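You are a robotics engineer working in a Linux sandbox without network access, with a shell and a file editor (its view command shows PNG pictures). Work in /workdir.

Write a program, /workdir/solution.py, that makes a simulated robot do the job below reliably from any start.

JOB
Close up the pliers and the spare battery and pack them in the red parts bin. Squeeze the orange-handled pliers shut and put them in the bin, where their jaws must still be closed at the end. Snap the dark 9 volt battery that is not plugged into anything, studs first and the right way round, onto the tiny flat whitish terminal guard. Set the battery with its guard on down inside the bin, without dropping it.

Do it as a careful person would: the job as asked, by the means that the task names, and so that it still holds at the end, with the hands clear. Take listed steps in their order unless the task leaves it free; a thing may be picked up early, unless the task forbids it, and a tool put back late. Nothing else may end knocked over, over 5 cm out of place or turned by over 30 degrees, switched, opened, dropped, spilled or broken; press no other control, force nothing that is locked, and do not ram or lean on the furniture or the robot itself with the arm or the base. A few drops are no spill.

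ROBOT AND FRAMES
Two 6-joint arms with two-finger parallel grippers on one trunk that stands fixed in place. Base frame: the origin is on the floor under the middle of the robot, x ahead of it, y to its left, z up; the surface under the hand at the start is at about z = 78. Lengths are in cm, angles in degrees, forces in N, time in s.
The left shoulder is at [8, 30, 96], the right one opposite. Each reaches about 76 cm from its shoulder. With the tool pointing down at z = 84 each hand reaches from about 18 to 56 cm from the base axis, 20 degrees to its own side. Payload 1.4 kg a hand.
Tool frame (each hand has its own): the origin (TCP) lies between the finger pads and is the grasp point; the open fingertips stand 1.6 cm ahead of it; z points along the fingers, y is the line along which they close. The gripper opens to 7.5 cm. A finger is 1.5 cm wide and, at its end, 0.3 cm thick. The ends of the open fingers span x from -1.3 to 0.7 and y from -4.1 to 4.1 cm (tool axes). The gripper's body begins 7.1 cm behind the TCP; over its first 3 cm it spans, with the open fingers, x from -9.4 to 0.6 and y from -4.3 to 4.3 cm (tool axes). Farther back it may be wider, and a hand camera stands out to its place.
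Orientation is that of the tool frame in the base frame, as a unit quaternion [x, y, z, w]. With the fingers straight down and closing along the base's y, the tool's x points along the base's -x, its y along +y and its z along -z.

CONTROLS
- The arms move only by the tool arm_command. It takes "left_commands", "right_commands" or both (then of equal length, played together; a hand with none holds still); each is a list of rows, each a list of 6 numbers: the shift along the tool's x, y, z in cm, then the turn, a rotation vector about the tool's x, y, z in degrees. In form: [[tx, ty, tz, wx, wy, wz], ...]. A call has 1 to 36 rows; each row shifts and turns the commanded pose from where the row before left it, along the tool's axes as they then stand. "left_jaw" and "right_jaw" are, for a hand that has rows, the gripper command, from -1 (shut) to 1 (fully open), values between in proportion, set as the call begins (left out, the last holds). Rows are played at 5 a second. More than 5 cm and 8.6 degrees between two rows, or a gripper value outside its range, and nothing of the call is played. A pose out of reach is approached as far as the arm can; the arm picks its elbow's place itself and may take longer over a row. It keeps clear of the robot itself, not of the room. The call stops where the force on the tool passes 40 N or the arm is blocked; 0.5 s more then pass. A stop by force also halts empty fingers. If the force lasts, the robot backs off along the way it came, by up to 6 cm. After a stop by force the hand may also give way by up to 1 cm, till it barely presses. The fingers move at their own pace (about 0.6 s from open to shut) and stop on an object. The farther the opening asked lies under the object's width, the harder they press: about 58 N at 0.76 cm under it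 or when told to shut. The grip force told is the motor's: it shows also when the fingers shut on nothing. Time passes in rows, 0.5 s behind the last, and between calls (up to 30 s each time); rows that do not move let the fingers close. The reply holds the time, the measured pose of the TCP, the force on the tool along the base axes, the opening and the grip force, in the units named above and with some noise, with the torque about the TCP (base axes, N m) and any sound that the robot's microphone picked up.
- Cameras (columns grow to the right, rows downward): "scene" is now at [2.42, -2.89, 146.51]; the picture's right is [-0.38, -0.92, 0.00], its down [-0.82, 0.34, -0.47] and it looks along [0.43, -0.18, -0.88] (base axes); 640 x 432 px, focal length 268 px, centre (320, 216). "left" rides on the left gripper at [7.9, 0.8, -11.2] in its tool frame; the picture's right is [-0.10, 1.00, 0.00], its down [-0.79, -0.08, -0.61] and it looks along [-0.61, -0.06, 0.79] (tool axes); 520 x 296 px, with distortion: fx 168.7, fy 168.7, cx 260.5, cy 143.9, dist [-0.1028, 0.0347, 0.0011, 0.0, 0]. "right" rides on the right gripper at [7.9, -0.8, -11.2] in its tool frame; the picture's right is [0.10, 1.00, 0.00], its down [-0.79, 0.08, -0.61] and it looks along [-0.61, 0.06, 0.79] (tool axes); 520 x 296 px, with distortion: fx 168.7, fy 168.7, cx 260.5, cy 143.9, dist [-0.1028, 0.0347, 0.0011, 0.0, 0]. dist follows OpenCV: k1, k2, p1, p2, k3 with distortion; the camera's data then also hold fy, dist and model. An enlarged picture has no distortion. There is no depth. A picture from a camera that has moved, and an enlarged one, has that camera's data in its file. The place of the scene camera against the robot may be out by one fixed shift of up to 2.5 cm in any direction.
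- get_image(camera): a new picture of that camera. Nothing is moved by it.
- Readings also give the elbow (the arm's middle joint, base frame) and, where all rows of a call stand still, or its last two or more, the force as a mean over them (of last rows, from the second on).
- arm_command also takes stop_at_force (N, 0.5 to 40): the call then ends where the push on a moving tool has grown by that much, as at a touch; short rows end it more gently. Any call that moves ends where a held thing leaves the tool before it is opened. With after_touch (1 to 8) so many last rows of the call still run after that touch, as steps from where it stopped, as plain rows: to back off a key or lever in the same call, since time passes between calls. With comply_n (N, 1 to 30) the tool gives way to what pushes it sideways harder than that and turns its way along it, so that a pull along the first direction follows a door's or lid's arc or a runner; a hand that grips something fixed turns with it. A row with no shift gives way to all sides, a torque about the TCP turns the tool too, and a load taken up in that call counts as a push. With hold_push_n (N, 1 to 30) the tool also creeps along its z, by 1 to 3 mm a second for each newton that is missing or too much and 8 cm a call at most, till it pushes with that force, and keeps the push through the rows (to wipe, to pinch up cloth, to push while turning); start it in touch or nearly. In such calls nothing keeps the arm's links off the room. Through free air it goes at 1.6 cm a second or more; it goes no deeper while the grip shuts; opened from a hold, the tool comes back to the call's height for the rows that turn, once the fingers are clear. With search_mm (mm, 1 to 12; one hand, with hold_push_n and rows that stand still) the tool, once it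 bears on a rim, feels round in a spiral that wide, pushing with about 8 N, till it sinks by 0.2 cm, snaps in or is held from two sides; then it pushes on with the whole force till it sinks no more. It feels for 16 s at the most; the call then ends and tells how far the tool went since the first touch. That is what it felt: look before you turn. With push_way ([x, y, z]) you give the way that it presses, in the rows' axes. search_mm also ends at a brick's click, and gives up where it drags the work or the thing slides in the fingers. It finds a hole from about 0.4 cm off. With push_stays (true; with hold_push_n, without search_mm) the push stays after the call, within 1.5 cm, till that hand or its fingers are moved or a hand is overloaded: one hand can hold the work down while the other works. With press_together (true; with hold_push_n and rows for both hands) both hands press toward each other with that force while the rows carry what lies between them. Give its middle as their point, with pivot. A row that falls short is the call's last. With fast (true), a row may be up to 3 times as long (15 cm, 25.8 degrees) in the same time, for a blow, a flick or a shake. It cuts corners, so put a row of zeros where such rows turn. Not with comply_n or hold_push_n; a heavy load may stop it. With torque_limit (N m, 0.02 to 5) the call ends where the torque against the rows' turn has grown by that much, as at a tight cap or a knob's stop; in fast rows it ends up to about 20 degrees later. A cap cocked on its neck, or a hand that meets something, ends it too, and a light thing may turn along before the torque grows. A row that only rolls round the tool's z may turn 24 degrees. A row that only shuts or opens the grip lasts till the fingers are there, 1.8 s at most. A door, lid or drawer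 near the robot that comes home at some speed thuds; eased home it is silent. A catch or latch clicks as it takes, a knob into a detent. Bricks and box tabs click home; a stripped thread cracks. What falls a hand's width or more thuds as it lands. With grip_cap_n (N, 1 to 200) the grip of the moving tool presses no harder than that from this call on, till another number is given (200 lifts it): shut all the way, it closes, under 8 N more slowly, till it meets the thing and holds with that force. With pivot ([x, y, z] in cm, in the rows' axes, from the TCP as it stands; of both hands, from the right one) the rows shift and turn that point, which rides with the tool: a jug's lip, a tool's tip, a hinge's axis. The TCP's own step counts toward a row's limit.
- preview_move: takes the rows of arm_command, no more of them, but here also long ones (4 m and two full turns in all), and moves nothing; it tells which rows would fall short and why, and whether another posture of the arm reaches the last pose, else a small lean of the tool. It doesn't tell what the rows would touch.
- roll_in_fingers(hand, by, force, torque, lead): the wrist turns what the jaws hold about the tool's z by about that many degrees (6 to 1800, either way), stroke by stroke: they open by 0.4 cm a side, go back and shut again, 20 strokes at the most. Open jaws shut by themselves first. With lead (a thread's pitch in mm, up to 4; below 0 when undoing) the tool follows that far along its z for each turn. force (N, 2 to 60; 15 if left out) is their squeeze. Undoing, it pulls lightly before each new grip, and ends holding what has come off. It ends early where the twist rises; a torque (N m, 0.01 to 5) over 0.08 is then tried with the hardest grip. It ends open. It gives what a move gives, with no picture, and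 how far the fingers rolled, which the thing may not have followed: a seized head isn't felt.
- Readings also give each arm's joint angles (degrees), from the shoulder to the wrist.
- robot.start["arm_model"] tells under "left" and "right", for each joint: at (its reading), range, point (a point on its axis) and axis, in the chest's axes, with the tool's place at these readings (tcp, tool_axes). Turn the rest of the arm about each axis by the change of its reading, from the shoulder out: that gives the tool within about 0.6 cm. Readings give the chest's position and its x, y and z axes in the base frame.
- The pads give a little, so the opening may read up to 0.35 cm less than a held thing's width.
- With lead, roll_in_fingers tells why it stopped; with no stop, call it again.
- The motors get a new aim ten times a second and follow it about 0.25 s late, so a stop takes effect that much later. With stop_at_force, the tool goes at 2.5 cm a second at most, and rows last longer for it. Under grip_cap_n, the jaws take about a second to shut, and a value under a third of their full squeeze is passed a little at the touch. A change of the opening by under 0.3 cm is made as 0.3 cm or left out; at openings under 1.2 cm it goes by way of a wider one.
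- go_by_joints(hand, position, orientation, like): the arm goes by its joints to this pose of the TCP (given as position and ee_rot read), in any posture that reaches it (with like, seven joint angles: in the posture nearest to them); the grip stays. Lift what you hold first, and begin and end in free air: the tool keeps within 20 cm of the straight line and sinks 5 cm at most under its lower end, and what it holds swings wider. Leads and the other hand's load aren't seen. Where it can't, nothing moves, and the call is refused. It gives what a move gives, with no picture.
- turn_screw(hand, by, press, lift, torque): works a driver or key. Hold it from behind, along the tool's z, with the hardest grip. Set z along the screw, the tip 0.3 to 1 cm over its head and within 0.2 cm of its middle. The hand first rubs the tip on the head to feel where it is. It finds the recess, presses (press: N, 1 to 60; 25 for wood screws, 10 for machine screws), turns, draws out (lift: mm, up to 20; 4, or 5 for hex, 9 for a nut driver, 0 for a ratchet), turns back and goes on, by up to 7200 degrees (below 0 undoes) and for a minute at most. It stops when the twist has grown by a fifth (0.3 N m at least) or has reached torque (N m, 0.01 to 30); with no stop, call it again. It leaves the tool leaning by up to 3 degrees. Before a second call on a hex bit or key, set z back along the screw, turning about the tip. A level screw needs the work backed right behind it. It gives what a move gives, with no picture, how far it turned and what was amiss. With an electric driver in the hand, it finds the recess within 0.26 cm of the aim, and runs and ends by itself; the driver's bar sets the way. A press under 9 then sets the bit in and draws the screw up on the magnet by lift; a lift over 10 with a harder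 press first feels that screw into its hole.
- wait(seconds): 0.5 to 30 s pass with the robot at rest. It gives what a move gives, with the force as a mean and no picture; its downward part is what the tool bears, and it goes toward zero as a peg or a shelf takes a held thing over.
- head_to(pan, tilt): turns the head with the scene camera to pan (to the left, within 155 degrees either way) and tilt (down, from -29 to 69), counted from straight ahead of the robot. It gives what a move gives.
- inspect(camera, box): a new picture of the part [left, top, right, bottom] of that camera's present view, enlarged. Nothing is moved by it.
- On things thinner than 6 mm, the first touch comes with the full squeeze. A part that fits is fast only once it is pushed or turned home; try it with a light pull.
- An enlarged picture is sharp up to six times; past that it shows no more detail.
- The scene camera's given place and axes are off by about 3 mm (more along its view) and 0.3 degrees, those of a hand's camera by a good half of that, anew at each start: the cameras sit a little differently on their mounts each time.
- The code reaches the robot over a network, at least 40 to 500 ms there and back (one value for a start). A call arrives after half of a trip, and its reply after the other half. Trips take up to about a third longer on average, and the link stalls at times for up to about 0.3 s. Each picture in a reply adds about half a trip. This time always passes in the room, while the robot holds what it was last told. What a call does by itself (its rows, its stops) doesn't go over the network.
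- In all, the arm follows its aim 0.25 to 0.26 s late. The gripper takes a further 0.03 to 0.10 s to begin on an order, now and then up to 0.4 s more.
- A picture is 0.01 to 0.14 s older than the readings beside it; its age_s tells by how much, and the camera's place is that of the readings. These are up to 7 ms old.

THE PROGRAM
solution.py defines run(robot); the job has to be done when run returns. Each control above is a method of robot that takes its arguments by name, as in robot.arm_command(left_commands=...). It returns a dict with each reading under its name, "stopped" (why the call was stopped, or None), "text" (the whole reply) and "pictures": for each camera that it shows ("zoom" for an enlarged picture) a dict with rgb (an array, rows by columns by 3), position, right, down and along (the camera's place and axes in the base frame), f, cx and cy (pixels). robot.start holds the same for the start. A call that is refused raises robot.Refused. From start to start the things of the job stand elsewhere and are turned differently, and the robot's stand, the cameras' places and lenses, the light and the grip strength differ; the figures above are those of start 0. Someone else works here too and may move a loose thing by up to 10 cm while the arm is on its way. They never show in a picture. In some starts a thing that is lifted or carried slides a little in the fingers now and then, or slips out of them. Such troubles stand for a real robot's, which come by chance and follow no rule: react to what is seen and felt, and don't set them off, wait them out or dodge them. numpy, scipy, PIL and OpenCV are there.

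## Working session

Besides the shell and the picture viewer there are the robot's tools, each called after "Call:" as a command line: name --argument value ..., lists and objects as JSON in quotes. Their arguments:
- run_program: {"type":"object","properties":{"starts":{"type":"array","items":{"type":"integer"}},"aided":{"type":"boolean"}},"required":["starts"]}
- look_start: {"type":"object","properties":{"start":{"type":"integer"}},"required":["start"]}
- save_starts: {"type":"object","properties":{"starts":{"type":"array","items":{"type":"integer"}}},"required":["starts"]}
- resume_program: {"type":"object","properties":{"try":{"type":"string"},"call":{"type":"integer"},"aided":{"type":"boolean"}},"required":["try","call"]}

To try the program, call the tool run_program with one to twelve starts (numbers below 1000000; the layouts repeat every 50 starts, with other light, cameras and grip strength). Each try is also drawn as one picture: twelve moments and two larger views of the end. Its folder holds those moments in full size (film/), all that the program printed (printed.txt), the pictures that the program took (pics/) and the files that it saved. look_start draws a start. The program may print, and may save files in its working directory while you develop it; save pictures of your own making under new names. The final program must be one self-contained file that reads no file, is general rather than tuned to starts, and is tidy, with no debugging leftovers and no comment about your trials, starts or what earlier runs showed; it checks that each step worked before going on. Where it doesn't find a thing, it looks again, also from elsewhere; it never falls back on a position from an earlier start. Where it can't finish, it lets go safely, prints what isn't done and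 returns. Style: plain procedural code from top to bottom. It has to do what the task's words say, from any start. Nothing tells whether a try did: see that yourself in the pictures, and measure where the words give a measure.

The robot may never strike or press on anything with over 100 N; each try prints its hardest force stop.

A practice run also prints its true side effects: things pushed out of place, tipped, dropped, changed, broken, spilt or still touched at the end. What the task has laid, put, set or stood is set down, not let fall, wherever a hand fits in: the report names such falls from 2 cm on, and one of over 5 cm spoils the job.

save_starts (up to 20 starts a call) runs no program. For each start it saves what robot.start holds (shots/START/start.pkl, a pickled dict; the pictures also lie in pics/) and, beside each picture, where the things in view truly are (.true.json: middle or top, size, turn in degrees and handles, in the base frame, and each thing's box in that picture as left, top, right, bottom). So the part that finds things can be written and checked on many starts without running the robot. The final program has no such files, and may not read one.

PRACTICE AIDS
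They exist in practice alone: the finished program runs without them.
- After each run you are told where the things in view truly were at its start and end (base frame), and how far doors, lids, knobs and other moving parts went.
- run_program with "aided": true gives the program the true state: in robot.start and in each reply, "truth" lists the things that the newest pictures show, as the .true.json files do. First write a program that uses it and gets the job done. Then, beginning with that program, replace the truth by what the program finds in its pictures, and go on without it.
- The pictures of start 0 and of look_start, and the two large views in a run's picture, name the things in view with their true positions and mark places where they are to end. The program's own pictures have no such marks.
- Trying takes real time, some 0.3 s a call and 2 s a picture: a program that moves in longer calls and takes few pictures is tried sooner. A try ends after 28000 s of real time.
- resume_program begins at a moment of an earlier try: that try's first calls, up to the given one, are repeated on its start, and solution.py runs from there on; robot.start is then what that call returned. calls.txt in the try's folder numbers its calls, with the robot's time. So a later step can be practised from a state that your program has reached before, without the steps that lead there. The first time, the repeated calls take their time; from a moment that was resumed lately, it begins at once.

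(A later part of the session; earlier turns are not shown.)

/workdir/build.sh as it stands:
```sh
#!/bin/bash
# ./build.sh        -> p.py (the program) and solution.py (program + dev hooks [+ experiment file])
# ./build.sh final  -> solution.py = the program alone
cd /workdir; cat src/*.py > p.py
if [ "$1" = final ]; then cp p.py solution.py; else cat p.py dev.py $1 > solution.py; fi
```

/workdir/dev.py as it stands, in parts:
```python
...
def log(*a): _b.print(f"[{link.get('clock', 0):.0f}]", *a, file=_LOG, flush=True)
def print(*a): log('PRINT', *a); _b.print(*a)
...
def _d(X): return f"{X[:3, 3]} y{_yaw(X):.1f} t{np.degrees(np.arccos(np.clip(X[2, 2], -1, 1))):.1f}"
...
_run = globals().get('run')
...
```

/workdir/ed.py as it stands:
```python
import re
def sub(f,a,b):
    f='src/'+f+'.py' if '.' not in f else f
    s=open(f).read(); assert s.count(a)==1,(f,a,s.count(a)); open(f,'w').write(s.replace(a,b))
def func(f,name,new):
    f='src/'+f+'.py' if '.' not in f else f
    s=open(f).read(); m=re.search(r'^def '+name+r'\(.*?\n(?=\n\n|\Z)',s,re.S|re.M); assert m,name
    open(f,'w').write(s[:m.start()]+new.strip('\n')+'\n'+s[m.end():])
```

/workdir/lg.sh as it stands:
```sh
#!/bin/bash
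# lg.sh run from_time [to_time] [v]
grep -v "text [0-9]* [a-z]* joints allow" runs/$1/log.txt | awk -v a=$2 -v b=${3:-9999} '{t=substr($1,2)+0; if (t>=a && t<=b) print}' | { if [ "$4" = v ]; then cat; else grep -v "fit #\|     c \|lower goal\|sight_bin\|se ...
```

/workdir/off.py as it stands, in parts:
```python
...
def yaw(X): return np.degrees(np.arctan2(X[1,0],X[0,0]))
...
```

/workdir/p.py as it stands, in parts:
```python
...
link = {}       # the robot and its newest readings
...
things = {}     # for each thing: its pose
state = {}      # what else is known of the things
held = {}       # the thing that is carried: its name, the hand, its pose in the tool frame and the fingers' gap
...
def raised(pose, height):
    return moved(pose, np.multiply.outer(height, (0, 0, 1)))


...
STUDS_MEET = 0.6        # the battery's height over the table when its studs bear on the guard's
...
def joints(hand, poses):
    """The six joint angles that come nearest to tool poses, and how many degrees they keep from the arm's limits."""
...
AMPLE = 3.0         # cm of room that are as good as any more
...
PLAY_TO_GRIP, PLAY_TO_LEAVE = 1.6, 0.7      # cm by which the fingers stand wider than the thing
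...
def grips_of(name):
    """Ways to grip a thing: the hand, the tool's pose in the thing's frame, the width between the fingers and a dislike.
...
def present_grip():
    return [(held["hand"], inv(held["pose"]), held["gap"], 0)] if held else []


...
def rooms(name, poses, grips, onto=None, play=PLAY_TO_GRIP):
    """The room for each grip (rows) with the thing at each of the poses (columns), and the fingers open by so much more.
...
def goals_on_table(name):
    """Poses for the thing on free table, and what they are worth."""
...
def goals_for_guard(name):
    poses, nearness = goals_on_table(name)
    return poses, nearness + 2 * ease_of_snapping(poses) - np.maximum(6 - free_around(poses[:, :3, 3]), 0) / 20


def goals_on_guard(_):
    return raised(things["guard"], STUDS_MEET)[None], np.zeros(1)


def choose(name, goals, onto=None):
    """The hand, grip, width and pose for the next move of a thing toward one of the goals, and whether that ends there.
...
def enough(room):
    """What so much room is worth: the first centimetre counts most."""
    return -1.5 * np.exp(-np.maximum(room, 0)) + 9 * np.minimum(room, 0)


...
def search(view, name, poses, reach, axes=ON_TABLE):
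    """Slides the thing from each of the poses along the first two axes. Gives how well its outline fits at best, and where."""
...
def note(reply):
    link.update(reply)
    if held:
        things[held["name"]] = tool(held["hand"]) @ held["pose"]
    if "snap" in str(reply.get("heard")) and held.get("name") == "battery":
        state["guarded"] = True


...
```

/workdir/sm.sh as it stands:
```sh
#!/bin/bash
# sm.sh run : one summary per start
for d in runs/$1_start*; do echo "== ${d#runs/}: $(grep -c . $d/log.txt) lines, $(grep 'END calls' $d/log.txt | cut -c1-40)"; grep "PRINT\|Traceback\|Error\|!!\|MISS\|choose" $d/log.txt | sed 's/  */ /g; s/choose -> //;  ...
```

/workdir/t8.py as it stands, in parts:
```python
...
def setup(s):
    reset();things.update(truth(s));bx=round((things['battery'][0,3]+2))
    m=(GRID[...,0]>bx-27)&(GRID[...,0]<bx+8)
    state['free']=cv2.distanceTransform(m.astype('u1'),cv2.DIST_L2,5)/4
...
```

```bash
cd /workdir && for s in 29 25 33 73; do echo == $s; grep -n -B7 -A8 "PRINT Trouble" runs/035_start$s/log.txt | grep -v "route\|set_gap\|     c " | sed 's/  */ /g' | cut -c1-190 | head -14; done
```

```text
== 29
16-[36] fit #9 right bin 0.98 moved [ 0.31 -0. 0. ] [ 0.53 0.27 -2.74]
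17-[36] fit #9 right bin 0.98 moved [ 0. -0. -0.] [ 0. 0. -0.]
18-[36] sight_bin -> right True err [ 0.45 -1.32 -0.25] [ 2.72 1.76 -0.51]
19-[36] fit #10 right pliers 0.20 moved [ 0.82 0.93 -0.05] [ 0. 0. -7.39]
20-[36] fit #10 right pliers 0.20 moved [ 0. -0.01 0.02] [ 0. -0. -2.54]
21-[36] fit #10 right pliers 0.21 moved [-0.01 0.01 -0.01] [ 0. -0. -1.7]
22-[36] fit #10 right pliers 0.20 moved [-0.06 -0. -0.03] [ 0. -0. -0.88]
23:[36] PRINT Trouble: the pliers cannot be seen in the expected place.
25-[50] find -> bin [60.26 -5.2 78. ] y9.8 t0.0 share 0.95 open 30 head -1.10 TRUE [59.1, -4.3, 84.2] y10.0 t0
26-[50] find -> pliers [ 36.48 -21.41 78. ] y-118.2 t0.0 share 0.89 open 30 head -1.10 TRUE [39.4, -18.4, 78.9] y-132.0 t0 pivot [35.6, -20.7, 78.9] open 30.0
27-[50] find -> battery [59.53 19.12 78. ] y-90.2 t0.0 share 0.93 open 30 head -1.10 TRUE [58.0, 20.0, 80.3] y-90.0 t0
28-[50] find -> guard [55.09 10.84 78. ] y-53.9 t0.0 share 1.00 open 30 head -1.10 TRUE [53.8, 11.8, 78.3] y-54.0 t0
29-[50] fit #18 left bin 1.00 moved [ 0.13 -0.45 0. ] [ 0.09 0. -0.26]
30-[50] fit #18 left bin 1.00 moved [ 0. 0. -0.] [ 0. -0. 0.]
== 25
134-[204] choose -> guard left width 2.0 grip z [ 0.17 0. -0.98] goal [39. 15. 78.] y-120.0 t0.0 final True
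137-[226] fit #32 left bin 1.00 moved [-0.68 0.86 0.19] [-0.79 0.53 -1.63]
138-[226] fit #32 left bin 1.00 moved [-0. 0. -0.] [-0. 0. -0.]
139-[226] sight_bin -> left True err [-1.4 0.65 -0.34] [-0.78 0.59 -0.54]
140-[226] fit #33 left guard 0.00 moved [-0.16 -0.06 0.02] [-0. -0. 0.51]
141:[226] PRINT Trouble: the guard cannot be seen in the expected place.
143-[236] find -> bin [56.31 -0.61 78. ] y172.9 t0.0 share 1.00 open 0 head -0.27 TRUE [57.7, -0.8, 84.2] y173.0 t0
144-[236] find -> pliers None share 0.80 open 0 head -0.27 TRUE [60.9, -1.3, 79.3] y-78.0 t0 pivot [60.5, -5.7, 79.3] open -0.0
145-[236] find -> battery [57.06 25.41 78. ] y-90.1 t0.0 share 0.88 open 0 head -0.27 TRUE [58.0, 25.0, 80.3] y-90.0 t0
146-[236] find -> guard [41.04 20.16 78. ] y10.2 t0.0 share 1.00 open 0 head -0.27 TRUE [42.3, 19.7, 78.3] y10.0 t0
147-[236] fit #41 left bin 1.00 moved [ 0.88 -1.3 -0.9 ] [0.91 0.11 0.33]
148-[236] fit #41 left bin 1.00 moved [-0. 0. 0.] [-0. -0. -0.]
149-[236] sight_bin -> left True err [-0.99 0.54 -0.05] [-1.86 -0.39 -0.85]
== 33
16-[34] fit #9 right bin 1.00 moved [ 0.05 -0.23 0.12] [-0.38 -0.16 -2.01]
17-[34] fit #9 right bin 1.00 moved [ 0. -0. 0.] [-0. 0. -0.]
18-[34] sight_bin -> right True err [ 0.37 -1.31 -0.01] [ 1.46 -0.73 1.64]
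19-[34] fit #10 right pliers 0.23 moved [ 0.74 -1.17 0.04] [-0. -0. 4.87]
20-[34] fit #10 right pliers 0.25 moved [0.11 0.17 0.03] [-0. -0. -0.18]
21-[34] fit #10 right pliers 0.24 moved [0.06 0.08 0.02] [-0. -0. 0.03]
22-[34] fit #10 right pliers 0.24 moved [ 0.01 -0.01 0.01] [-0. -0. 0.39]
23:[34] PRINT Trouble: the pliers cannot be seen in the expected place.
25-[48] find -> bin [59.67 -9.66 78. ] y5.5 t0.0 share 0.93 open 30 head -0.82 TRUE [59.0, -8.6, 84.2] y6.0 t0
26-[48] find -> pliers [ 45.28 -25.79 78. ] y-80.5 t0.0 share 0.93 open 30 head -0.82 TRUE [46.6, -20.8, 78.9] y-95.0 t0 pivot [44.9, -24.9, 78.9] open 30.0
27-[48] find -> battery [58.91 18.95 78. ] y-89.9 t0.0 share 0.95 open 30 head -0.82 TRUE [58.0, 20.0, 80.3] y-90.0 t0
28-[48] find -> guard [53.53 10.86 78. ] y-41.4 t0.0 share 1.00 open 30 head -0.82 TRUE [52.8, 12.0, 78.3] y-41.0 t0
29-[48] fit #18 left bin 1.00 moved [ 0.11 0.38 -0.03] [ 0.1 -0.04 -0.1 ]
30-[48] fit #18 left bin 1.00 moved [ 0. -0. -0.] [-0. 0. 0.]
== 73
212-[252] fit #52 left bin 0.81 moved [-0.05 -0.08 0.16] [-0.46 0.15 0.05]
213-[252] fit #52 left bin 0.81 moved [-0. 0. 0.] [ 0. -0. -0.]
214-[252] sight_bin -> left True err [-0.42 0.84 0.26] [ 0.94 -3.95 -1.92]
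215-[254] fit #53 left bin 0.92 moved [-0.34 0.12 -0.01] [-0.31 0.99 1.27]
216-[254] fit #53 left bin 0.92 moved [ 0. -0. -0.] [ 0. -0. -0.]
217-[254] sight_bin -> left True err [-0.21 0.7 0.15] [ 1.43 -4.92 -1.64]
218-[254] fit #54 left guard 0.00 moved [-0.04 0.03 -0. ] [ 0. -0. 0.35]
219:[254] PRINT Trouble: the guard cannot be seen in the expected place.
221-[270] find -> bin [59.53 -0.42 78. ] y0.1 t0.0 share 1.00 open 0 head -1.19 TRUE [60.0, -2.0, 84.2] y0.0 t0
222-[270] find -> pliers None share 0.73 open 0 head -1.19 TRUE [63.6, -2.3, 79.3] y-83.0 t0 pivot [62.9, -6.6, 79.3] open 0.0
223-[270] find -> battery [57.82 26.79 78. ] y-89.6 t0.0 share 0.93 open 0 head -1.19 TRUE [58.0, 25.0, 80.3] y-90.0 t0
224-[270] find -> guard [50.66 19.62 78. ] y-132.4 t0.0 share 1.00 open 0 head -1.19 TRUE [51.2, 18.0, 78.3] y-132.0 t0
225-[270] fit #62 left bin 1.00 moved [ 2. -1.68 -1.96] [ 2.83 -1.39 -2.97]
226-[270] fit #62 left bin 1.00 moved [ 0. -0. -0.] [-0. -0.01 -0. ]
```

```bash
cd /workdir && W=150 ./sm.sh 035 | awk '/start11:|start37:|start87:/{p=1} /start2[589]:|start3[023]:|start7[369]:/{p=0} p'
```

```text
== 035_start11: 813 lines, [1023] END calls 722 real 1991 cpu 120 {
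[62] pliers right width 6.5 goal [ 68.42 -13.36 79.41] y-85.5 t26.7 final True
[90] pliers right width 6.48 goal [ 68.42 -13.36 79.41] y-85.5 t26.7 final True
[227] guard left width 2.0 goal [57. 12. 78.] y180.0 t0.0 final True
[277] guard left width 1.92 goal [57. 12. 78.] y180.0 t0.0 final True
[309] battery left width 2.6 goal [57.3 11.95 78.6 ] y180.0 t0.0 final True
[344] battery left width 2.52 goal [57.3 11.95 78.6 ] y180.0 t0.0 final True
[365] battery left width 2.52 goal [57.3 11.95 78.6 ] y180.0 t0.0 final True
[406] MISS [-0.02 -0. ] offset [0 0] drift [0. 0.]
[470] MISS [-0.22 0.29] offset [0 0] drift [-0.01 -0. ]
[512] MISS [0.06 0.28] offset [0 0] drift [-0.08 0.1 ]
[541] MISS [ 0.17 -0.3 ] offset [0 0] drift [-0.06 0.2 ]
[582] MISS [0.04 0.13] offset [0 0] drift [-0. 0.1]
[666] MISS [-0.13 -0.05] offset [0.1 0. ] drift [0.01 0.14]
[707] MISS [ 0.16 -0.08] offset [0.1 0. ] drift [-0.03 0.12]
[740] MISS [ 0.16 -0.07] offset [0.1 0. ] drift [0.02 0.1 ]
[743] !! arm_command 530 None snap
[754] PRINT Trouble: the left arm is at the end of its reach.
[762] battery left width 2.52 goal [42. 12. 78.4] y-150.0 t0.0 final False
[805] battery left width 1.7 goal [42. 12. 78.4] y60.0 t0.0 final False
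[847] battery left width 1.64 goal [42. 12. 78.4] y-150.0 t0.0 final False
[881] battery right width 1.7 goal [ 63.02 -16.37 78.97] y-174.0 t5.6 final True
[933] battery right width 1.6 goal [ 63.36 -16.58 78.85] y-177.3 t1.8 final True
[1023] PRINT Done.
== 035_start37: 965 lines, [930] END calls 831 real 1927 cpu 129 {'
[50] pliers right width 6.5 goal [ 68.77 -13.07 79.39] y-84.3 t26.6 final True
[78] pliers right width 6.48 goal [ 68.84 -13.05 79.43] y-83.9 t27.1 final True
[89] pliers right width 6.48 goal [ 68.8 -13.13 79.51] y-83.5 t28.0 final True
[102] PRINT Trouble: the right hand was held up.
[114] pliers right width 6.48 goal [ 68.96 -13. 79.56] y-82.6 t29.2 final True
[131] PRINT Trouble: the right arm is at the end of its reach.
[142] pliers right width 6.48 goal [ 45.47 -16.27 78. ] y90.0 t0.0 final True
[172] pliers right width 6.5 goal [ 68.75 -13.15 79.48] y-85.4 t29.3 final True
[196] pliers right width 6.48 goal [ 68.85 -13.08 79.52] y-82.2 t27.3 final True
[273] PRINT Trouble: the pliers did not come down where it should.
[305] pliers right width 6.48 goal [ 68.4 -13.6 79.44] y-83.9 t27.0 final True
[347] pliers right width 6.48 goal [ 68.46 -13.34 79.19] y-79.9 t29.7 final True
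[432] guard left width 2.0 goal [57. 12. 78.] y180.0 t0.0 final True
[469] guard left width 1.92 goal [57. 12. 78.] y180.0 t0.0 final True
[495] battery left width 2.6 goal [57.2 12. 78.6] y178.0 t0.0 final True
[525] battery left width 2.51 goal [57.2 12. 78.6] y178.0 t0.0 final True
[540] battery left width 2.51 goal [57.2 12. 78.6] y178.0 t0.0 final True
[589] MISS [-0.26 0.32] offset [0 0] drift [0. 0.]
[613] MISS [-0.29 0.26] offset [0 0] drift [-0.09 0.11]
[647] MISS [ 0.15 -0.19] offset [0 0] drift [-0.19 0.2 ]
[661] MISS [-0.25 0.06] offset [0 0] drift [-0.14 0.14]
[711] MISS [ 0.26 -0.1 ] offset [0 0] drift [-0.22 0.16]
[728] MISS [0.02 0.04] offset [0 0] drift [-0.13 0.12]
[730] !! arm_command 670 None snap
[747] battery left width 2.51 goal [42. 15. 78.4] y-150.0 t0.0 final False
[779] battery right width 1.7 goal [ 63.48 -14.17 78.88] y175.0 t2.6 final True
[822] battery right width 1.62 goal [ 63.77 -14.95 78.87] y175.5 t3.0 final True
[930] PRINT Done.
== 035_start87: 617 lines, [611] END calls 582 real 1210 cpu 95 {'h
[46] pliers right width 6.5 goal [ 65.43 -13.05 79.4 ] y-86.0 t27.2 final True
[70] pliers right width 6.43 goal [ 65.41 -13.06 79.34] y-86.0 t26.8 final True
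[93] PRINT Trouble: the right hand was held up.
[102] pliers right width 6.43 goal [ 65.57 -12.91 79.46] y-81.2 t26.1 final True
[120] PRINT Trouble: the right arm is at the end of its reach.
[129] pliers right width 6.41 goal [ 42.47 -16.27 78. ] y90.0 t0.0 final True
[158] pliers right width 6.5 goal [ 65.97 -12.74 79.2 ] y-78.4 t30.1 final True
[178] pliers right width 6.34 goal [ 66.12 -12.86 79.48] y-79.6 t29.6 final True
[292] guard left width 2.0 goal [54. 12. 78.] y180.0 t0.0 final True
[331] guard left width 1.9 goal [57. 15. 78.] y-150.0 t0.0 final True
[356] battery left width 2.6 goal [57.15 15.03 78.6 ] y-152.3 t0.0 final True
[382] battery left width 2.52 goal [57.15 15.03 78.6 ] y-152.3 t0.0 final True
[400] battery left width 2.52 goal [57.15 15.03 78.6 ] y-152.3 t0.0 final True
[429] MISS [ 0.05 -0.06] offset [0 0] drift [0. 0.]
[431] !! arm_command 421 None snap
[447] battery left width 2.52 goal [39. 15. 78.4] y150.0 t0.0 final False
[477] battery right width 2.6 goal [ 58.88 -12.55 78.93] y91.3 t6.5 final True
[519] battery right width 2.52 goal [ 59.07 -12.52 78.92] y88.1 t5.1 final True
[611] PRINT Done.
```

```bash
cd /workdir && cat > t74.py <<'EOF'
import re,glob,numpy as np
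rows=[]
for d in sorted(glob.glob('runs/029_start*')+glob.glob('runs/031_start*')+glob.glob('runs/033_start*')+glob.glob('runs/034_start*')+glob.glob('runs/035_start*')):
    q=None;miss=[];press=0;hops=0;Q=None
    for l in open(d+'/log.txt'):
        m=re.search(r'route -> (\w+) to \[(.*?)\] q \[(.*?)\]',l)
        if m:q=(m[1],np.array(m[2].split(),float),np.array(m[3].split(),float))
        m=re.search(r'choose -> battery (\w+) width ([\d.]+) grip z \[(.*?)\]',l)
        if m:g=np.array(m[3].split(),float)
        m=re.search(r'MISS \[(.*?)\]',l)
        if m: miss.append(np.linalg.norm(np.array(m[1].split(),float)));Q=Q or (*q,g)
        hops+='misfit ->' in l
        press+='press ->' in l
    if Q: rows.append((Q[2][2],f"{d[5:]:13s} {Q[0][0]} {Q[1][:2].round()} q {Q[2]} pitch {np.degrees(np.arcsin(-Q[3][0]*np.sign(1))):.0f} looks {hops} press {press} miss {np.round(miss,2)}"))
for r in sorted(rows):print(r[1])
EOF
python3 t74.py
```

```text
033_start24   l [55. 10.] q [-19.  59.  42.  60. -19.  38.] pitch 0 looks 13 press 1 miss [0.38 0.05]
035_start11   l [57. 12.] q [-11.  58.  42.  70. -34.  76.] pitch 0 looks 82 press 3 miss [0.02 0.36 0.29 0.34 0.14 0.14 0.18 0.17]
035_start37   l [57. 13.] q [-15.  57.  46.  68. -29.  73.] pitch 0 looks 50 press 2 miss [0.41 0.39 0.24 0.26 0.28 0.04]
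034_start37   l [57. 13.] q [-15.  56.  48.  66. -29.  73.] pitch 0 looks 45 press 2 miss [0.17 0.39 0.25 0.08 0.31 0.08]
034_start33   l [53. 10.] q [-25.  54.  50.  69.  20. -74.] pitch 1 looks 5 press 1 miss [0.01]
031_start11   l [57. 15.] q [-15.  54.  51.  59.  15. -45.] pitch -1 looks 4 press 1 miss [0.05]
035_start33   l [53. 10.] q [-25.  52.  55.  66.  22. -74.] pitch 0 looks 13 press 1 miss [0.01]
035_start87   l [57. 16.] q [-12.  52.  55.  50. -23.  44.] pitch -0 looks 3 press 1 miss [0.08]
034_start61   l [57. 13.] q [-12.  51.  57.  59. -31.  73.] pitch 1 looks 29 press 1 miss [0.28 0.29 0.07]
033_start4    l [45. -0.] q [-43.  46.  66.  59.  31. -72.] pitch 1 looks 8 press 1 miss [0.04]
031_start3    l [42. -3.] q [-38.  42.  69.  60. -21.  79.] pitch 0 looks 16 press 1 miss [0.29 0.03]
035_start28   l [48. 18.] q [-12.  42.  70.  75. -21. 105.] pitch 1 looks 3 press 1 miss [0.04]
035_start29   l [54. 15.] q [-20.  41.  72.  52.  15. -49.] pitch -1 looks 4 press 1 miss [0.03]
031_start2    l [50. 21.] q [-11.  40.  74.  61.  11. -64.] pitch 0 looks 132 press 5 miss [0.23 0.25 0.24 0.36 0.3  0.23 0.1  0.22 0.21 0.31 0.23 0.3  0.28 0.28
 0.29 0.1  0.1 ]
035_start73   l [48. 22.] q [-10.  40.  74.  65. -21.  81.] pitch 0 looks 3 press 1 miss [0.05]
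033_start21   l [48. 18.] q [-17.  36.  81.  56.   8. -52.] pitch 1 looks 4 press 1 miss [0.02]
034_start38   l [42.  7.] q [-37.  34.  82.  57.  -9.  53.] pitch 1 looks 16 press 1 miss [0.25 0.1 ]
034_start39   l [42. 16.] q [-18.  35.  83.  69. -19. 102.] pitch -0 looks 5 press 1 miss [0.1]
035_start79   l [51. 15.] q [-21.  34.  84.  41.   7. -20.] pitch -1 looks 7 press 1 miss [0.24 0.02]
033_start28   l [49. 18.] q [-12.  34.  85.  55. -22.  75.] pitch -0 looks 14 press 1 miss [0.28 0.11]
033_start52   l [46. 18.] q [-17.  33.  86.  58.  12. -72.] pitch -1 looks 7 press 1 miss [0.01]
033_start27   l [45. 18.] q [-14.  32.  87.  52.   1. -15.] pitch -0 looks 11 press 1 miss [0.04]
031_start10   l [42. 17.] q [-22.  31.  89.  52.  -2.   8.] pitch 0 looks 16 press 1 miss [0.2  0.24 0.07]
033_start23   l [42.  6.] q [-32.  31.  90.  39. -10.  24.] pitch 1 looks 9 press 1 miss [0.24 0.09]
034_start34   l [36. -0.] q [-47.  28.  90.  54.  12. -82.] pitch -1 looks 4 press 1 miss [0.]
031_start7    l [42. 10.] q [-30.  29.  92.  47.  16. -57.] pitch 1 looks 5 press 1 miss [0.03]
031_start9    l [39.  6.] q [-31.  28.  93.  55. -24.  83.] pitch 0 looks 3 press 1 miss [0.03]
034_start32   l [33.  6.] q [-38.  29.  94.  57.  10. -67.] pitch 1 looks 21 press 1 miss [0.21 0.29 0.24 0.02]
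033_start20   l [39.  6.] q [-32.  27.  95.  46. -19.  54.] pitch -1 looks 19 press 1 miss [0.31 0.25 0.18 0.11]
034_start70   l [38.  6.] q [-32.  26.  95.  47. -18.  55.] pitch 1 looks 3 press 1 miss [0.11]
035_start32   l [32.  5.] q [-40.  27.  95.  56.  14. -71.] pitch 1 looks 7 press 1 miss [0.01]
029_start1    l [39. 15.] q [-25.  24.  98.  56. -10.  94.] pitch -0 looks 3 press 1 miss [0.1]
031_start15   l [39. 16.] q [-21.  25.  98.  47.  -2.   9.] pitch 1 looks 22 press 1 miss [0.11 0.29 0.11]
034_start35   l [42. 18.] q [-20.  24.  98.  47.   8. -48.] pitch 1 looks 18 press 1 miss [0.38 0.18 0.03]
029_start5    l [45. 13.] q [-23.  25.  99.  36.  -3.   5.] pitch -1 looks 4 press 1 miss [0.05]
029_start8    l [37.  8.] q [-41.  24. 100.  49.  20. -78.] pitch 0 looks 5 press 1 miss [0.]
029_start14   l [39. 18.] q [-21.  22. 101.  59. -18. 102.] pitch 1 looks 8 press 1 miss [0.31 0.08]
031_start13   l [42.  9.] q [-32.  23. 102.  34.   0.  -1.] pitch 1 looks 15 press 1 miss [0.34 0.28 0.09]
034_start30   l [36. 12.] q [-32.  22. 102.  45.   1.   1.] pitch 0 looks 11 press 1 miss [0.24 0.07]
033_start26   l [45. 15.] q [-22.  22. 103.  33.  -3.   7.] pitch 0 looks 5 press 1 miss [0.06]
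035_start76   l [42. 12.] q [-24.  18. 107.  33.  -2.   5.] pitch 0 looks 7 press 1 miss [0.23 0.03]
029_start12   l [37.  5.] q [-40.  18. 108.  30.  -1.   9.] pitch 1 looks 10 press 1 miss [0.23 0.11]
034_start36   l [39.  9.] q [-37.  18. 108.  35.  14. -35.] pitch 1 looks 9 press 1 miss [0.08]
035_start25   l [42. 21.] q [-14.  18. 108.  33.  -4.  13.] pitch 1 looks 15 press 1 miss [0.22 0.03]
029_start22   l [38.  9.] q [-37.  17. 110.  29.   4.  -7.] pitch 1 looks 13 press 1 miss [0.09]
035_start30   l [39. 12.] q [-30.  18. 110.  32.   2.  -1.] pitch -0 looks 3 press 1 miss [0.04]
031_start16   l [33. 12.] q [-34.  16. 111.  50. -11.  86.] pitch 1 looks 13 press 1 miss [0.1]
031_start18   l [41. 15.] q [-24.  16. 111.  35. -10.  30.] pitch 1 looks 17 press 1 miss [0.28 0.11]
033_start19   l [36. 15.] q [-27.  15. 111.  54.  13. -94.] pitch 0 looks 3 press 1 miss [0.02]
029_start0    l [34. 16.] q [-27.  14. 112.  54. -14. 103.] pitch 1 looks 7 press 1 miss [0.1]
029_start31   l [36. 15.] q [-28.  15. 113.  36.  12. -30.] pitch -1 looks 6 press 1 miss [0.04]
033_start25   l [38. 16.] q [-25.  15. 113.  31.   1.   4.] pitch 1 looks 10 press 1 miss [0.05]
033_start6    l [25. 11.] q [-49.   7. 121.  41.  -0.  23.] pitch 1 looks 3 press 1 miss [0.07]
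```

```bash
cd /workdir && ./lg.sh 035_start37 76 135 v | grep -v "fit #" | cut -c1-200; ./lg.sh 035_start37 196 400 v | grep -v "fit #\|set_gap" | cut -c1-200 | head -90
```

```text
[78] check_grip -> slid 0.16 gap 6.48 in tool [-3.81 0.18 2.63] now [ 44.43 -17.52 81.96] y-56.0 t0.5 TRUE [41.5, -13.3, 82.7] y-55.0 t0 pivot [42.9, -17.6, 82.7] open -0.0
[78] choose -> pliers right width 6.48 grip z [ 0.17 -0.01 -0.99] goal [ 68.84 -13.05 79.43] y-83.9 t27.1 final True
[78] route -> right to [67.63 -8.95 85.24] q [ 21. 68. 34. 51. -16. 109.] least 0.30 top 108 call 74
[82] sight_bin -> right True err [ 1.2 -0.56 -0.41] [-2.86 3.31 0.73]
[84] sight_bin -> right True err [ 1.57 -0.56 -1.07] [-3.87 2.85 0.69]
[87] sight_bin -> right True err [ 1.16 0.05 -1.65] [-3.63 3.86 2.24]
[89] sight_bin -> right False err [ 0.94 0.04 -1.58] [-3.32 4.28 2.32]
[89] check_grip -> slid 0.73 gap 6.48 in tool [-3.6 0.12 2.46] now [68.27 -9.82 90.77] y-79.9 t32.3 TRUE [65.6, -5.2, 91.7] y-80.0 t31 pivot [65.3, -9.5, 90.7] open -0.0
[89] choose -> pliers right width 6.48 grip z [ 0.21 -0.03 -0.98] goal [ 68.8 -13.13 79.51] y-83.5 t28.0 final True
[89] route -> right to [67.73 -9.19 85.03] q [ 20. 68. 32. 53. -17. 109.] least 0.26 top 101 call 82
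[96] sight_bin -> right True err [ 1.3 0.02 -1.5 ] [-4.05 3.67 2.24]
[98] sight_bin -> right False err [ 1.13 -0.03 -1.39] [-3.9 4.02 2.36]
[98] check_grip -> slid 0.38 gap 6.48 in tool [-3.7 0.14 2.67] now [ 68.8 -10.49 89.62] y-83.0 t35.2 TRUE [66.9, -6.3, 90.9] y-83.0 t34 pivot [66.3, -10.6, 89.8] open -0.0
[98] route -> right to [67.73 -9.19 85.03] q [ 20. 67. 34. 51. -17. 110.] least 0.26 top 105 call 86
[102] PRINT Trouble: the right hand was held up.
[102] route -> right to [ 37.18 -38.03 97.57] q [-25. -1. 105. 63. 33. -66.] least 2.60 top 102 call 89
[114] find -> bin [65.49 -8.19 78. ] y175.5 t0.0 share 1.00 open 0 head 0.21 TRUE [63.9, -8.0, 84.2] y176.0 t0
[114] find -> battery [65. 20.03 78. ] y-90.2 t0.0 share 0.95 open 0 head 0.21 TRUE [63.0, 20.0, 80.3] y-90.0 t0
[114] find -> guard [59.67 12.1 78. ] y143.6 t0.0 share 1.00 open 0 head 0.21 TRUE [58.0, 12.2, 78.3] y144.0 t0
[114] sight_bin -> left True err [1.83 0.27 0.41] [-0.98 -0.23 -1.55]
[114] sight_bin -> right True err [ 1.05 -0. 0.04] [1.88 2.77 0.89]
[114] choose -> pliers right width 6.48 grip z [ 0.2 -0.02 -0.98] goal [ 68.96 -13. 79.56] y-82.6 t29.2 final True
[114] route -> right to [67.68 -8.97 85.27] q [ 21. 70. 30. 53. -20. 106.] least 0.34 top 106 call 104
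[122] sight_bin -> right True err [ 0.95 -0.28 0. ] [0.55 3.46 0.98]
[124] sight_bin -> right True err [ 0.86 -0.38 -0.63] [-0.76 3.04 1.17]
[127] sight_bin -> right True err [ 0.88 -0.72 -1.08] [-1.99 2.81 1.52]
[129] sight_bin -> right True err [ 0.5 -0.54 -1.51] [-2.55 1.98 2.58]
[129] text 113 right hand out of reach, approached as far as the arm can: row 4 (row 4: the arm is stretched; short by 1.9 cm and 2.0 degrees)
[131] PRINT Trouble: the right arm is at the end of its reach.
[131] route -> right to [ 36.5 -38.54 97.49] q [-25. -1. 105. 63. 33. -66.] least 3.33 top 106 call 113
[196] check_grip -> slid 0.22 gap 6.48 in tool [-3.83 0.11 2.56] now [ 46.18 -16.88 81.85] y90.4 t0.5 TRUE [43.4, -20.2, 82.6] y91.0 t1 pivot [44.6, -15.9, 82.6] open -0.0
[196] choose -> pliers right width 6.48 grip z [ 0.18 -0.01 -0.98] goal [ 68.85 -13.08 79.52] y-82.2 t27.3 final True
[196] route -> right to [67.64 -8.95 85.16] q [ 22. 69. 32. 52. -18. 108.] least 0.29 top 106 call 182
[200] sight_bin -> right True err [ 1.34 -1.47 -0.26] [-1.08 3.82 1.62]
[203] sight_bin -> right True err [ 1.16 -1.32 -0.52] [-1.43 3.67 1.5 ]
[205] sight_bin -> right True err [ 0.97 -1.19 -1.05] [-2.26 2.51 1.53]
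[208] sight_bin -> right True err [ 0.83 -0.86 -1.35] [-3.35 2.01 1.35]
[210] sight_bin -> right True err [ 1.24 -0.38 -1.5 ] [-4.41 2.38 0.77]
[212] sight_bin -> right True err [ 1.21 -0.47 -1.55] [-3.49 1.98 2.12]
[215] sight_bin -> right False err [ 1.05 -0.51 -1.44] [-3.13 2.35 2.43]
[215] check_grip -> slid 0.19 gap 6.48 in tool [-3.85 0.18 2.7 ] now [ 69.13 -10.51 92.08] y-79.6 t36.2 TRUE [66.6, -5.5, 93.0] y-79.0 t34 pivot [66.3, -9.8, 92.1] open -0.0
[215] route -> right to [67.64 -8.95 85.16] q [ 20. 70. 28. 56. -16. 109.] least 0.14 top 105 call 196
[219] sight_bin -> right True err [ 0.7 -0.24 -1.89] [-3.02 2.7 1.94]
[222] sight_bin -> right True err [ 1.13 -0.47 -1.76] [-3.19 2.52 1.44]
[226] sight_bin -> right True err [ 1.18 -0.68 -1.74] [-3.58 1.79 2.29]
[229] sight_bin -> right True err [ 1.17 -0.68 -1.78] [-3.55 1.7 1.72]
[233] sight_bin -> right True err [ 0.92 -0.53 -1.73] [-3.29 1.86 2.15]
[236] sight_bin -> right True err [ 0.46 -0.15 -1.82] [-2.97 2.29 2.84]
[240] sight_bin -> right False err [ 0.4 -0.16 -1.79] [-2.87 2.5 2.9 ]
[243] sight_bin -> right False err [ 0.31 -0.2 -1.72] [-2.69 2.66 3. ]
[246] sight_bin -> right False err [ 0.25 -0.21 -1.68] [-2.61 2.82 3.03]
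[250] sight_bin -> right False err [ 0.15 -0.25 -1.6 ] [-2.41 3.01 3.11]
[254] check_grip -> slid 0.57 gap 6.48 in tool [-3.87 0.57 2.45] now [ 67.93 -13.36 82.95] y-82.4 t25.7 TRUE [66.7, -9.8, 84.6] y-83.0 t26 pivot [66.1, -14.1, 84.1] open -0.0
[257] lower goal [67.27 -8.94 80.83]
[258] c [67.03 -9.02 84.69] r [ 0.12 -0.57 -0.15] F [3.3, 1.5, -2.4] gap 6.48 strain [-0.62 -0.56 -0.03] 
[259] c [66.89 -9.06 84.44] r [-0.05 -0.06 -0.24] F [6.3, 1.0, -3.1] gap 6.48 strain [-0.69 -0.62 -0.48] 
[260] c [66.88 -9.08 83.86] r [-0.25 0.3 -0.14] F [-6.6, -3.1, -2.6] gap 6.48 strain [-0.72 -0.63 -0.59] 
[261] c [67. -9.03 83.56] r [-0.17 0.18 -0.12] F [-3.0, -1.2, -0.9] gap 6.48 strain [-0.75 -0.66 -0.96] 
[261] c [66.95 -8.98 82.66] r [-0.29 0.47 -0. ] F [0.2, -0.4, -0.9] gap 6.48 strain [-0.68 -0.71 -0.7 ] 
[262] c [67.21 -9.02 82.21] r [-0.25 0.45 -0.16] F [-0.3, -0.4, -0.7] gap 6.48 strain [-0.73 -0.68 -0.88] 
[263] c [67.17 -8.97 82.12] r [-0.25 0.45 -0.16] F [-6.1, -3.2, 0.4] gap 6.48 strain [-0.68 -0.67 -1.09] 
[264] c [67.25 -9.01 82.14] r [-0.25 0.3 -0.14] F [-4.4, -2.3, -0.7] gap 6.48 strain [-0.7 -0.62 -1.42] 
[265] c [67.44 -8.87 82.13] r [ 0. -0.28 -0.04] F [-5.1, -1.8, 1.7] gap 6.48 strain [-0.92 -0.71 -1.71] 
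[266] c [67.52 -8.89 82.19] r [ 0. -0.28 -0.04] F [0.9, 0.8, 0.5] gap 6.48 strain [-1.22 -0.78 -2.08] 
[266] c [67.48 -8.93 82.14] r [ 0. -0.28 -0.04] F [-2.6, -0.1, 1.0] gap 6.48 strain [-1.47 -0.81 -2.33] 
[267] c [67.36 -8.83 82.09] r [ 0.08 -0.2 -0.03] F [3.6, 1.1, 2.5] gap 6.48 strain [-1.62 -0.94 -2.58] 
[268] c [67.33 -8.88 82.08] r [ 0.08 -0.2 -0.03] F [7.5, 2.9, 2.4] gap 6.48 strain [-1.74 -1.03 -2.87] 
[269] c [67.2 -8.96 82.05] r [ 0.17 0.05 -0.11] F [-3.0, -1.3, -1.8] gap 6.48 strain [-1.93 -1.11 -1.5 ] 
[269] lower -> right height 1.25 off [-0.07 -0.02 1.22] [ 0.17 0.05 -0.11] F [-3.0, -1.3, -1.8]
[273] PRINT Trouble: the pliers did not come down where it should.
[273] route -> right to [ 36.2 -38.24 97.42] q [-25. -1. 105. 63. 33. -66.] least 0.50 top 104 call 262
[294] find -> bin [64.87 -8.66 78. ] y176.0 t0.0 share 1.00 open 0 head 0.20 TRUE [63.3, -8.5, 84.2] y176.0 t0
[294] sight_bin -> left True err [1.88 0.39 0.45] [-0.95 -0.2 -1.63]
[294] sight_bin -> right True err [ 1.26 -0.59 -0.07] [2.11 2.55 1.51]
[294] route -> left to [48.55 16.04 95.07] q [-23. 13. 102. 29. 13. -16.] least 5.99 top 99 call 281
[300] sight_bin -> left True err [ 1.58 0.24 -0.08] [ 0.6 0.65 -1.75]
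[300] look_out -> left [48.56 15.97 94.74] shown 377
[300] find -> battery [64.82 20. 78. ] y-89.4 t0.0 share 1.00 open 0 head 0.20 TRUE [63.0, 20.0, 80.3] y-90.0 t0
[300] find -> guard [59.4 12.19 78. ] y143.9 t0.0 share 0.86 open 0 head 0.20 TRUE [58.0, 12.2, 78.3] y144.0 t0
[300] route -> left to [37.58 38.24 98.92] q [ 25. -1. 105. 63. -33. 66.] least 6.00 top 99 call 287
[305] choose -> pliers right width 6.48 grip z [ 0.18 -0.02 -0.98] goal [ 68.4 -13.6 79.44] y-83.9 t27.0 final True
[305] route -> right to [66.96 -9.45 84.85] q [ 21. 70. 31. 55. -20. 109.] least 0.47 top 100 call 290
[310] sight_bin -> right True err [ 1.13 -0.37 -0.01] [1.45 2.81 1.27]
[312] sight_bin -> right True err [ 0.91 -0.28 -0.09] [-0.22 3.43 1.04]
[314] sight_bin -> right True err [ 1.27 -0.82 -0.87] [-1.3 3.49 1.67]
[317] sight_bin -> right True err [ 1.67 -0.77 -1.2 ] [-2.67 3.24 1.1 ]
[319] sight_bin -> right False err [ 1.48 -0.85 -1.14] [-2.53 3.48 1.29]
[319] check_grip -> slid 0.59 gap 6.48 in tool [-3.89 0.15 2.68] now [ 67.62 -10.87 90.96] y-78.4 t38.5 TRUE [65.8, -6.6, 92.7] y-78.0 t39 pivot [65.7, -10.8, 91.3] open -0.0
[319] route -> right to [66.96 -9.45 84.85] q [ 20. 64. 41. 49. -16. 109.] least 0.47 top 101 call 300
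[323] sight_bin -> right True err [ 1.6 -0.6 -1.19] [-2.4 3.41 1.67]
[326] sight_bin -> right True err [ 1.48 -0.46 -1.48] [-3.12 3.02 1.28]
[330] sight_bin -> right True err [ 1.3 -0.38 -1.4 ] [-3.29 2.37 1.14]
[333] sight_bin -> right True err [ 1.39 -0.69 -1.38] [-3.5 2.28 2. ]
[337] sight_bin -> right False err [ 1.3 -0.72 -1.32] [-3.45 2.49 2.15]
[340] sight_bin -> right True err [ 0.52 -0.69 -1.57] [-3.31 2.97 2.24]
[344] sight_bin -> right False err [ 0.49 -0.69 -1.53] [-3.26 3.15 2.28]
[347] check_grip -> slid 1.68 gap 6.48 in tool [-3.6 0.16 3.14] now [ 68.45 -13.49 82.72] y-79.8 t28.0 TRUE [65.8, -7.8, 83.8] y-79.0 t27 pivot [65.5, -12.1, 82.7] open -0.0
[347] choose -> pliers right width 6.48 grip z [ 0.32 -0.02 -0.95] goal [ 68.46 -13.34 79.19] y-79.9 t29.7 final True
[347] route -> right to [67.02 -9.33 85.36] q [ 20. 68. 32. 53. -17. 110.] least 0.61 top 92 call 332
[359] sight_bin -> right False err [ 0.61 -0.66 -1.64] [-3.51 2.88 2.11]
[359] check_grip -> slid 0.16 gap 6.48 in tool [-3.52 0.16 3.05] now [ 67.76 -11.02 89.85] y-78.0 t39.2 TRUE [66.5, -6.9, 92.1] y-78.0 t39 pivot [66.3, -11.0, 90.5] open -0.0
[359] route -> right to [67.02 -9.33 85.36] q [ 20. 67. 33. 53. -16. 110.] least 0.61 top 93 call 341
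[363] sight_bin -> right False err [ 0.64 -0.69 -1.65] [-3.68 3.02 1.99]
[366] sight_bin -> right False err [ 0.58 -0.69 -1.59] [-3.46 3.02 2.18]
[370] sight_bin -> right False err [ 0.49 -0.71 -1.52] [-3.31 3.15 2.27]
[375] check_grip -> slid 0.16 gap 6.48 in tool [-3.65 0.21 3.11] now [ 68.4 -13.25 83.07] y-79.8 t28.9 TRUE [66.1, -7.8, 84.2] y-79.0 t28 pivot [65.8, -12.1, 83.1] open -0.0
[379] lower goal [66.99 -9.28 81.29]
[380] c [67.15 -9.3 84.49] r [-0.03 0.07 -0.12] F [-3.2, -0.4, -1.7] gap 6.48 strain [-0.51 -0.8 -0.08] 
[381] c [66.79 -9.27 83.22] r [-0.39 0.93 -0.04] F [-8.6, -2.6, -3.4] gap 6.48 strain [-0.28 -0.8 0.6 ] 
[382] c [67.05 -9.11 82.65] r [-0.06 0.09 0.04] F [9.0, 4.1, -3.0] gap 6.48 strain [-0.31 -0.97 0.57] 
[383] c [66.99 -9.21 82.25] r [-0.22 0.24 -0.02] F [5.9, 2.8, -3.1] gap 6.48 strain [-0.28 -1.03 0.68] 
[384] c [67.09 -9.37 82.13] r [-0.22 0.24 -0.02] F [-8.1, -3.2, -3.3] gap 6.48 strain [-0.35 -0.93 0.5 ] 
[384] c [67.12 -9.32 82.14] r [-0.06 0.09 0.04] F [2.2, 0.4, -2.3] gap 6.48 strain [-0.44 -0.88 0.2 ] 
[385] c [67.18 -9.23 82.02] r [-0.05 -0.25 -0.01] F [7.9, 4.0, -1.6] gap 6.48 strain [-0.59 -0.92 0.03] 
[386] c [67.11 -9.23 82. ] r [ 0.19 -0.33 0.05] F [2.5, 1.1, -2.5] gap 6.48 strain [-0.68 -0.96 -0.25] 
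[387] c [67.09 -9.19 81.96] r [ 0.19 -0.33 0.05] F [9.1, 3.9, -1.4] gap 6.48 strain [-0.78 -1.05 -0.51] 
[388] c [66.99 -9.26 81.93] r [ 0.11 -0.25 0.03] F [-0.8, 0.3, -0.7] gap 6.48 strain [-0.78 -1.07 -0.78] 
[388] c [66.99 -9.25 81.89] r [ 0.11 -0.25 0.03] F [0.7, 0.6, -0.9] gap 6.48 strain [-0.79 -1.11 -1.04] 
[389] c [67.06 -9.32 81.87] r [0.02 0.01 0.06] F [-7.5, -2.7, -0.9] gap 6.48 strain [-0.88 -1.08 -1.32] 
[390] c [66.92 -9.34 81.94] r [-0.04 0.41 -0.07] F [-9.8, -2.2, -4.2] gap 6.48 strain [-0.77 -1. -0.53] 
```

```bash
cd /workdir && cat > e4.py <<'EOF'
import sys; sys.path.insert(0,'/workdir')
from ed import *
func('b_plan','ease_of_snapping','''
def ease_of_snapping(poses):
    """What poses of the guard are worth for the battery to be set onto it, at best with the grip that picks it up.

    An arm with a well bent elbow lands the battery more exactly than a stretched one.
    """
    grips, seats = present_grip() if held.get("name") == "battery" else grips_of("battery"), raised(poses, STUDS_MEET)
    here = AMPLE if held.get("name") == "battery" else rooms("battery", things["battery"][None], grips)
    there = rooms("battery", seats, grips, "guard", PLAY_TO_LEAVE)
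    elbows = np.array([joints(hand, seats @ grip)[0][:, 2] for hand, grip, _, _ in grips])
    return (enough(there) + np.maximum(enough(here), -0.6) - np.maximum(75 - elbows, 0) / 100).max(0)
''')
EOF
python3 e4.py; ./build.sh; cat > t75.py <<'EOF'
from t8 import *
for s in map(int,sys.argv[1:]):
    setup(s);things.pop('pliers');t=time.time()
    now,best=ease_of_snapping(things["guard"][None])[0],ease_of_snapping(goals_on_table("guard")[0]).max()
    line=f"{s} now {now:.2f} best {best:.2f} {things['guard'][:2,3]}"
    if now<best-0.15:
        h,g,w,goal,final=choose('guard',goals_for_guard('guard'));things['guard']=goal
        line+=f" -> {h} {w} {goal[:2,3]} {yaw(goal):.0f} {final} {ease_of_snapping(goal[None])[0]:.2f}"
    h,g,w,goal,final=choose('battery',goals_on_guard(0),'guard')
    print(line,'|',h,w,f"p{np.degrees(np.arccos(-g[2,2])):.0f}",final,joints(h,goal@g)[0][0].round(),f"{time.time()-t:.0f}s",flush=True)
EOF
python3 t75.py 11 37 24 33 > /tmp/a0 & python3 t75.py 4 3 28 29 > /tmp/a1; wait; cat /tmp/a0 /tmp/a1
```

```text
11 now -1.85 best -0.63 [60.1 12.5] -> left 2.0 [54. 12.] -150 True -0.63 | left 2.6 p30 True [-17.  45.  77.  35. -20.  39.] 20s
37 now -1.77 best -0.63 [58.  12.2] -> left 2.0 [54. 12.] -150 True -0.63 | left 2.6 p30 True [-17.  45.  77.  35. -20.  39.] 21s
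24 now -0.76 best -0.25 [56.3  9.4] -> left 2.0 [51. 12.] -120 True -0.25 | left 2.6 p20 True [-21.  43.  79.  38.  -3.   8.] 18s
33 now -0.34 best -0.15 [52.8 12. ] -> left 3.0 [51. 12.] -90 True -0.15 | left 2.6 p20 True [-23.  44.  78.  40.   8. -21.] 17s
4 now -1.15 best -0.25 [46.6 -2.2] -> left 2.0 [42.  0.] -120 True -0.25 | left 2.6 p20 True [-40.  40.  85.  36.   3. -10.] 19s
3 now -4.70 best -0.25 [48.4 -1.7] -> left 2.0 [42. -3.] -150 True -0.25 | left 2.6 p20 True [-42.  44.  77.  40.  -6.  17.] 30s
28 now -0.54 best -0.15 [52.5 18.5] -> left 2.0 [45. 18.] 180 True -0.15 | left 2.6 p20 True [-14.  34.  94.  47. -19.  75.] 18s
29 now -1.72 best -0.15 [53.8 11.8] -> left 2.0 [51. 15.] -90 True -0.15 | left 2.6 p20 True [-19.  41.  82.  38.   6. -18.] 19s
```

```bash
cd /workdir && cat > x_drop.py <<'EOF'

_follow = follow; _D = {}
def follow(hand, path, carefully, watch=False):
    kind = held.get('name') and held['hand'] == hand and (held['name'] + ('+' if held['name'] == 'battery' and state['guarded'] else ''))
    if kind and kind in _D['todo'] and not carefully and len(path) > 60:
        _D['todo'].remove(kind); k = int(len(path) * _D['at'])
        _follow(hand, path[:k], carefully)
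        log('DROP', kind, _d(things[held['name']]))
        link['robot'].arm_command(**{hand + '_commands': [[0.0] * 6] * 3, hand + '_jaw': min(2 * (held['gap'] + 1.0) / 7.5 - 1, 1)})
        note(link['robot'].arm_command(**{hand + '_commands': [[0.0] * 6] * 3, hand + '_jaw': -1}))
        path = path[k:]
    _follow(hand, path, carefully, watch)
def experiment(robot):
    h = int(round(abs(robot.start['left_position'][0] * 100 + robot.start['right_position'][1] * 100)))
    _D.update(todo=[['battery'], ['battery+'], ['pliers', 'battery']][h % 3], at=[0.3, 0.6, 0.9][h // 3 % 3])
    _b.print('scenario', _D)
    _run(robot)
EOF
./build.sh x_drop.py
```

```text
(no output)
```

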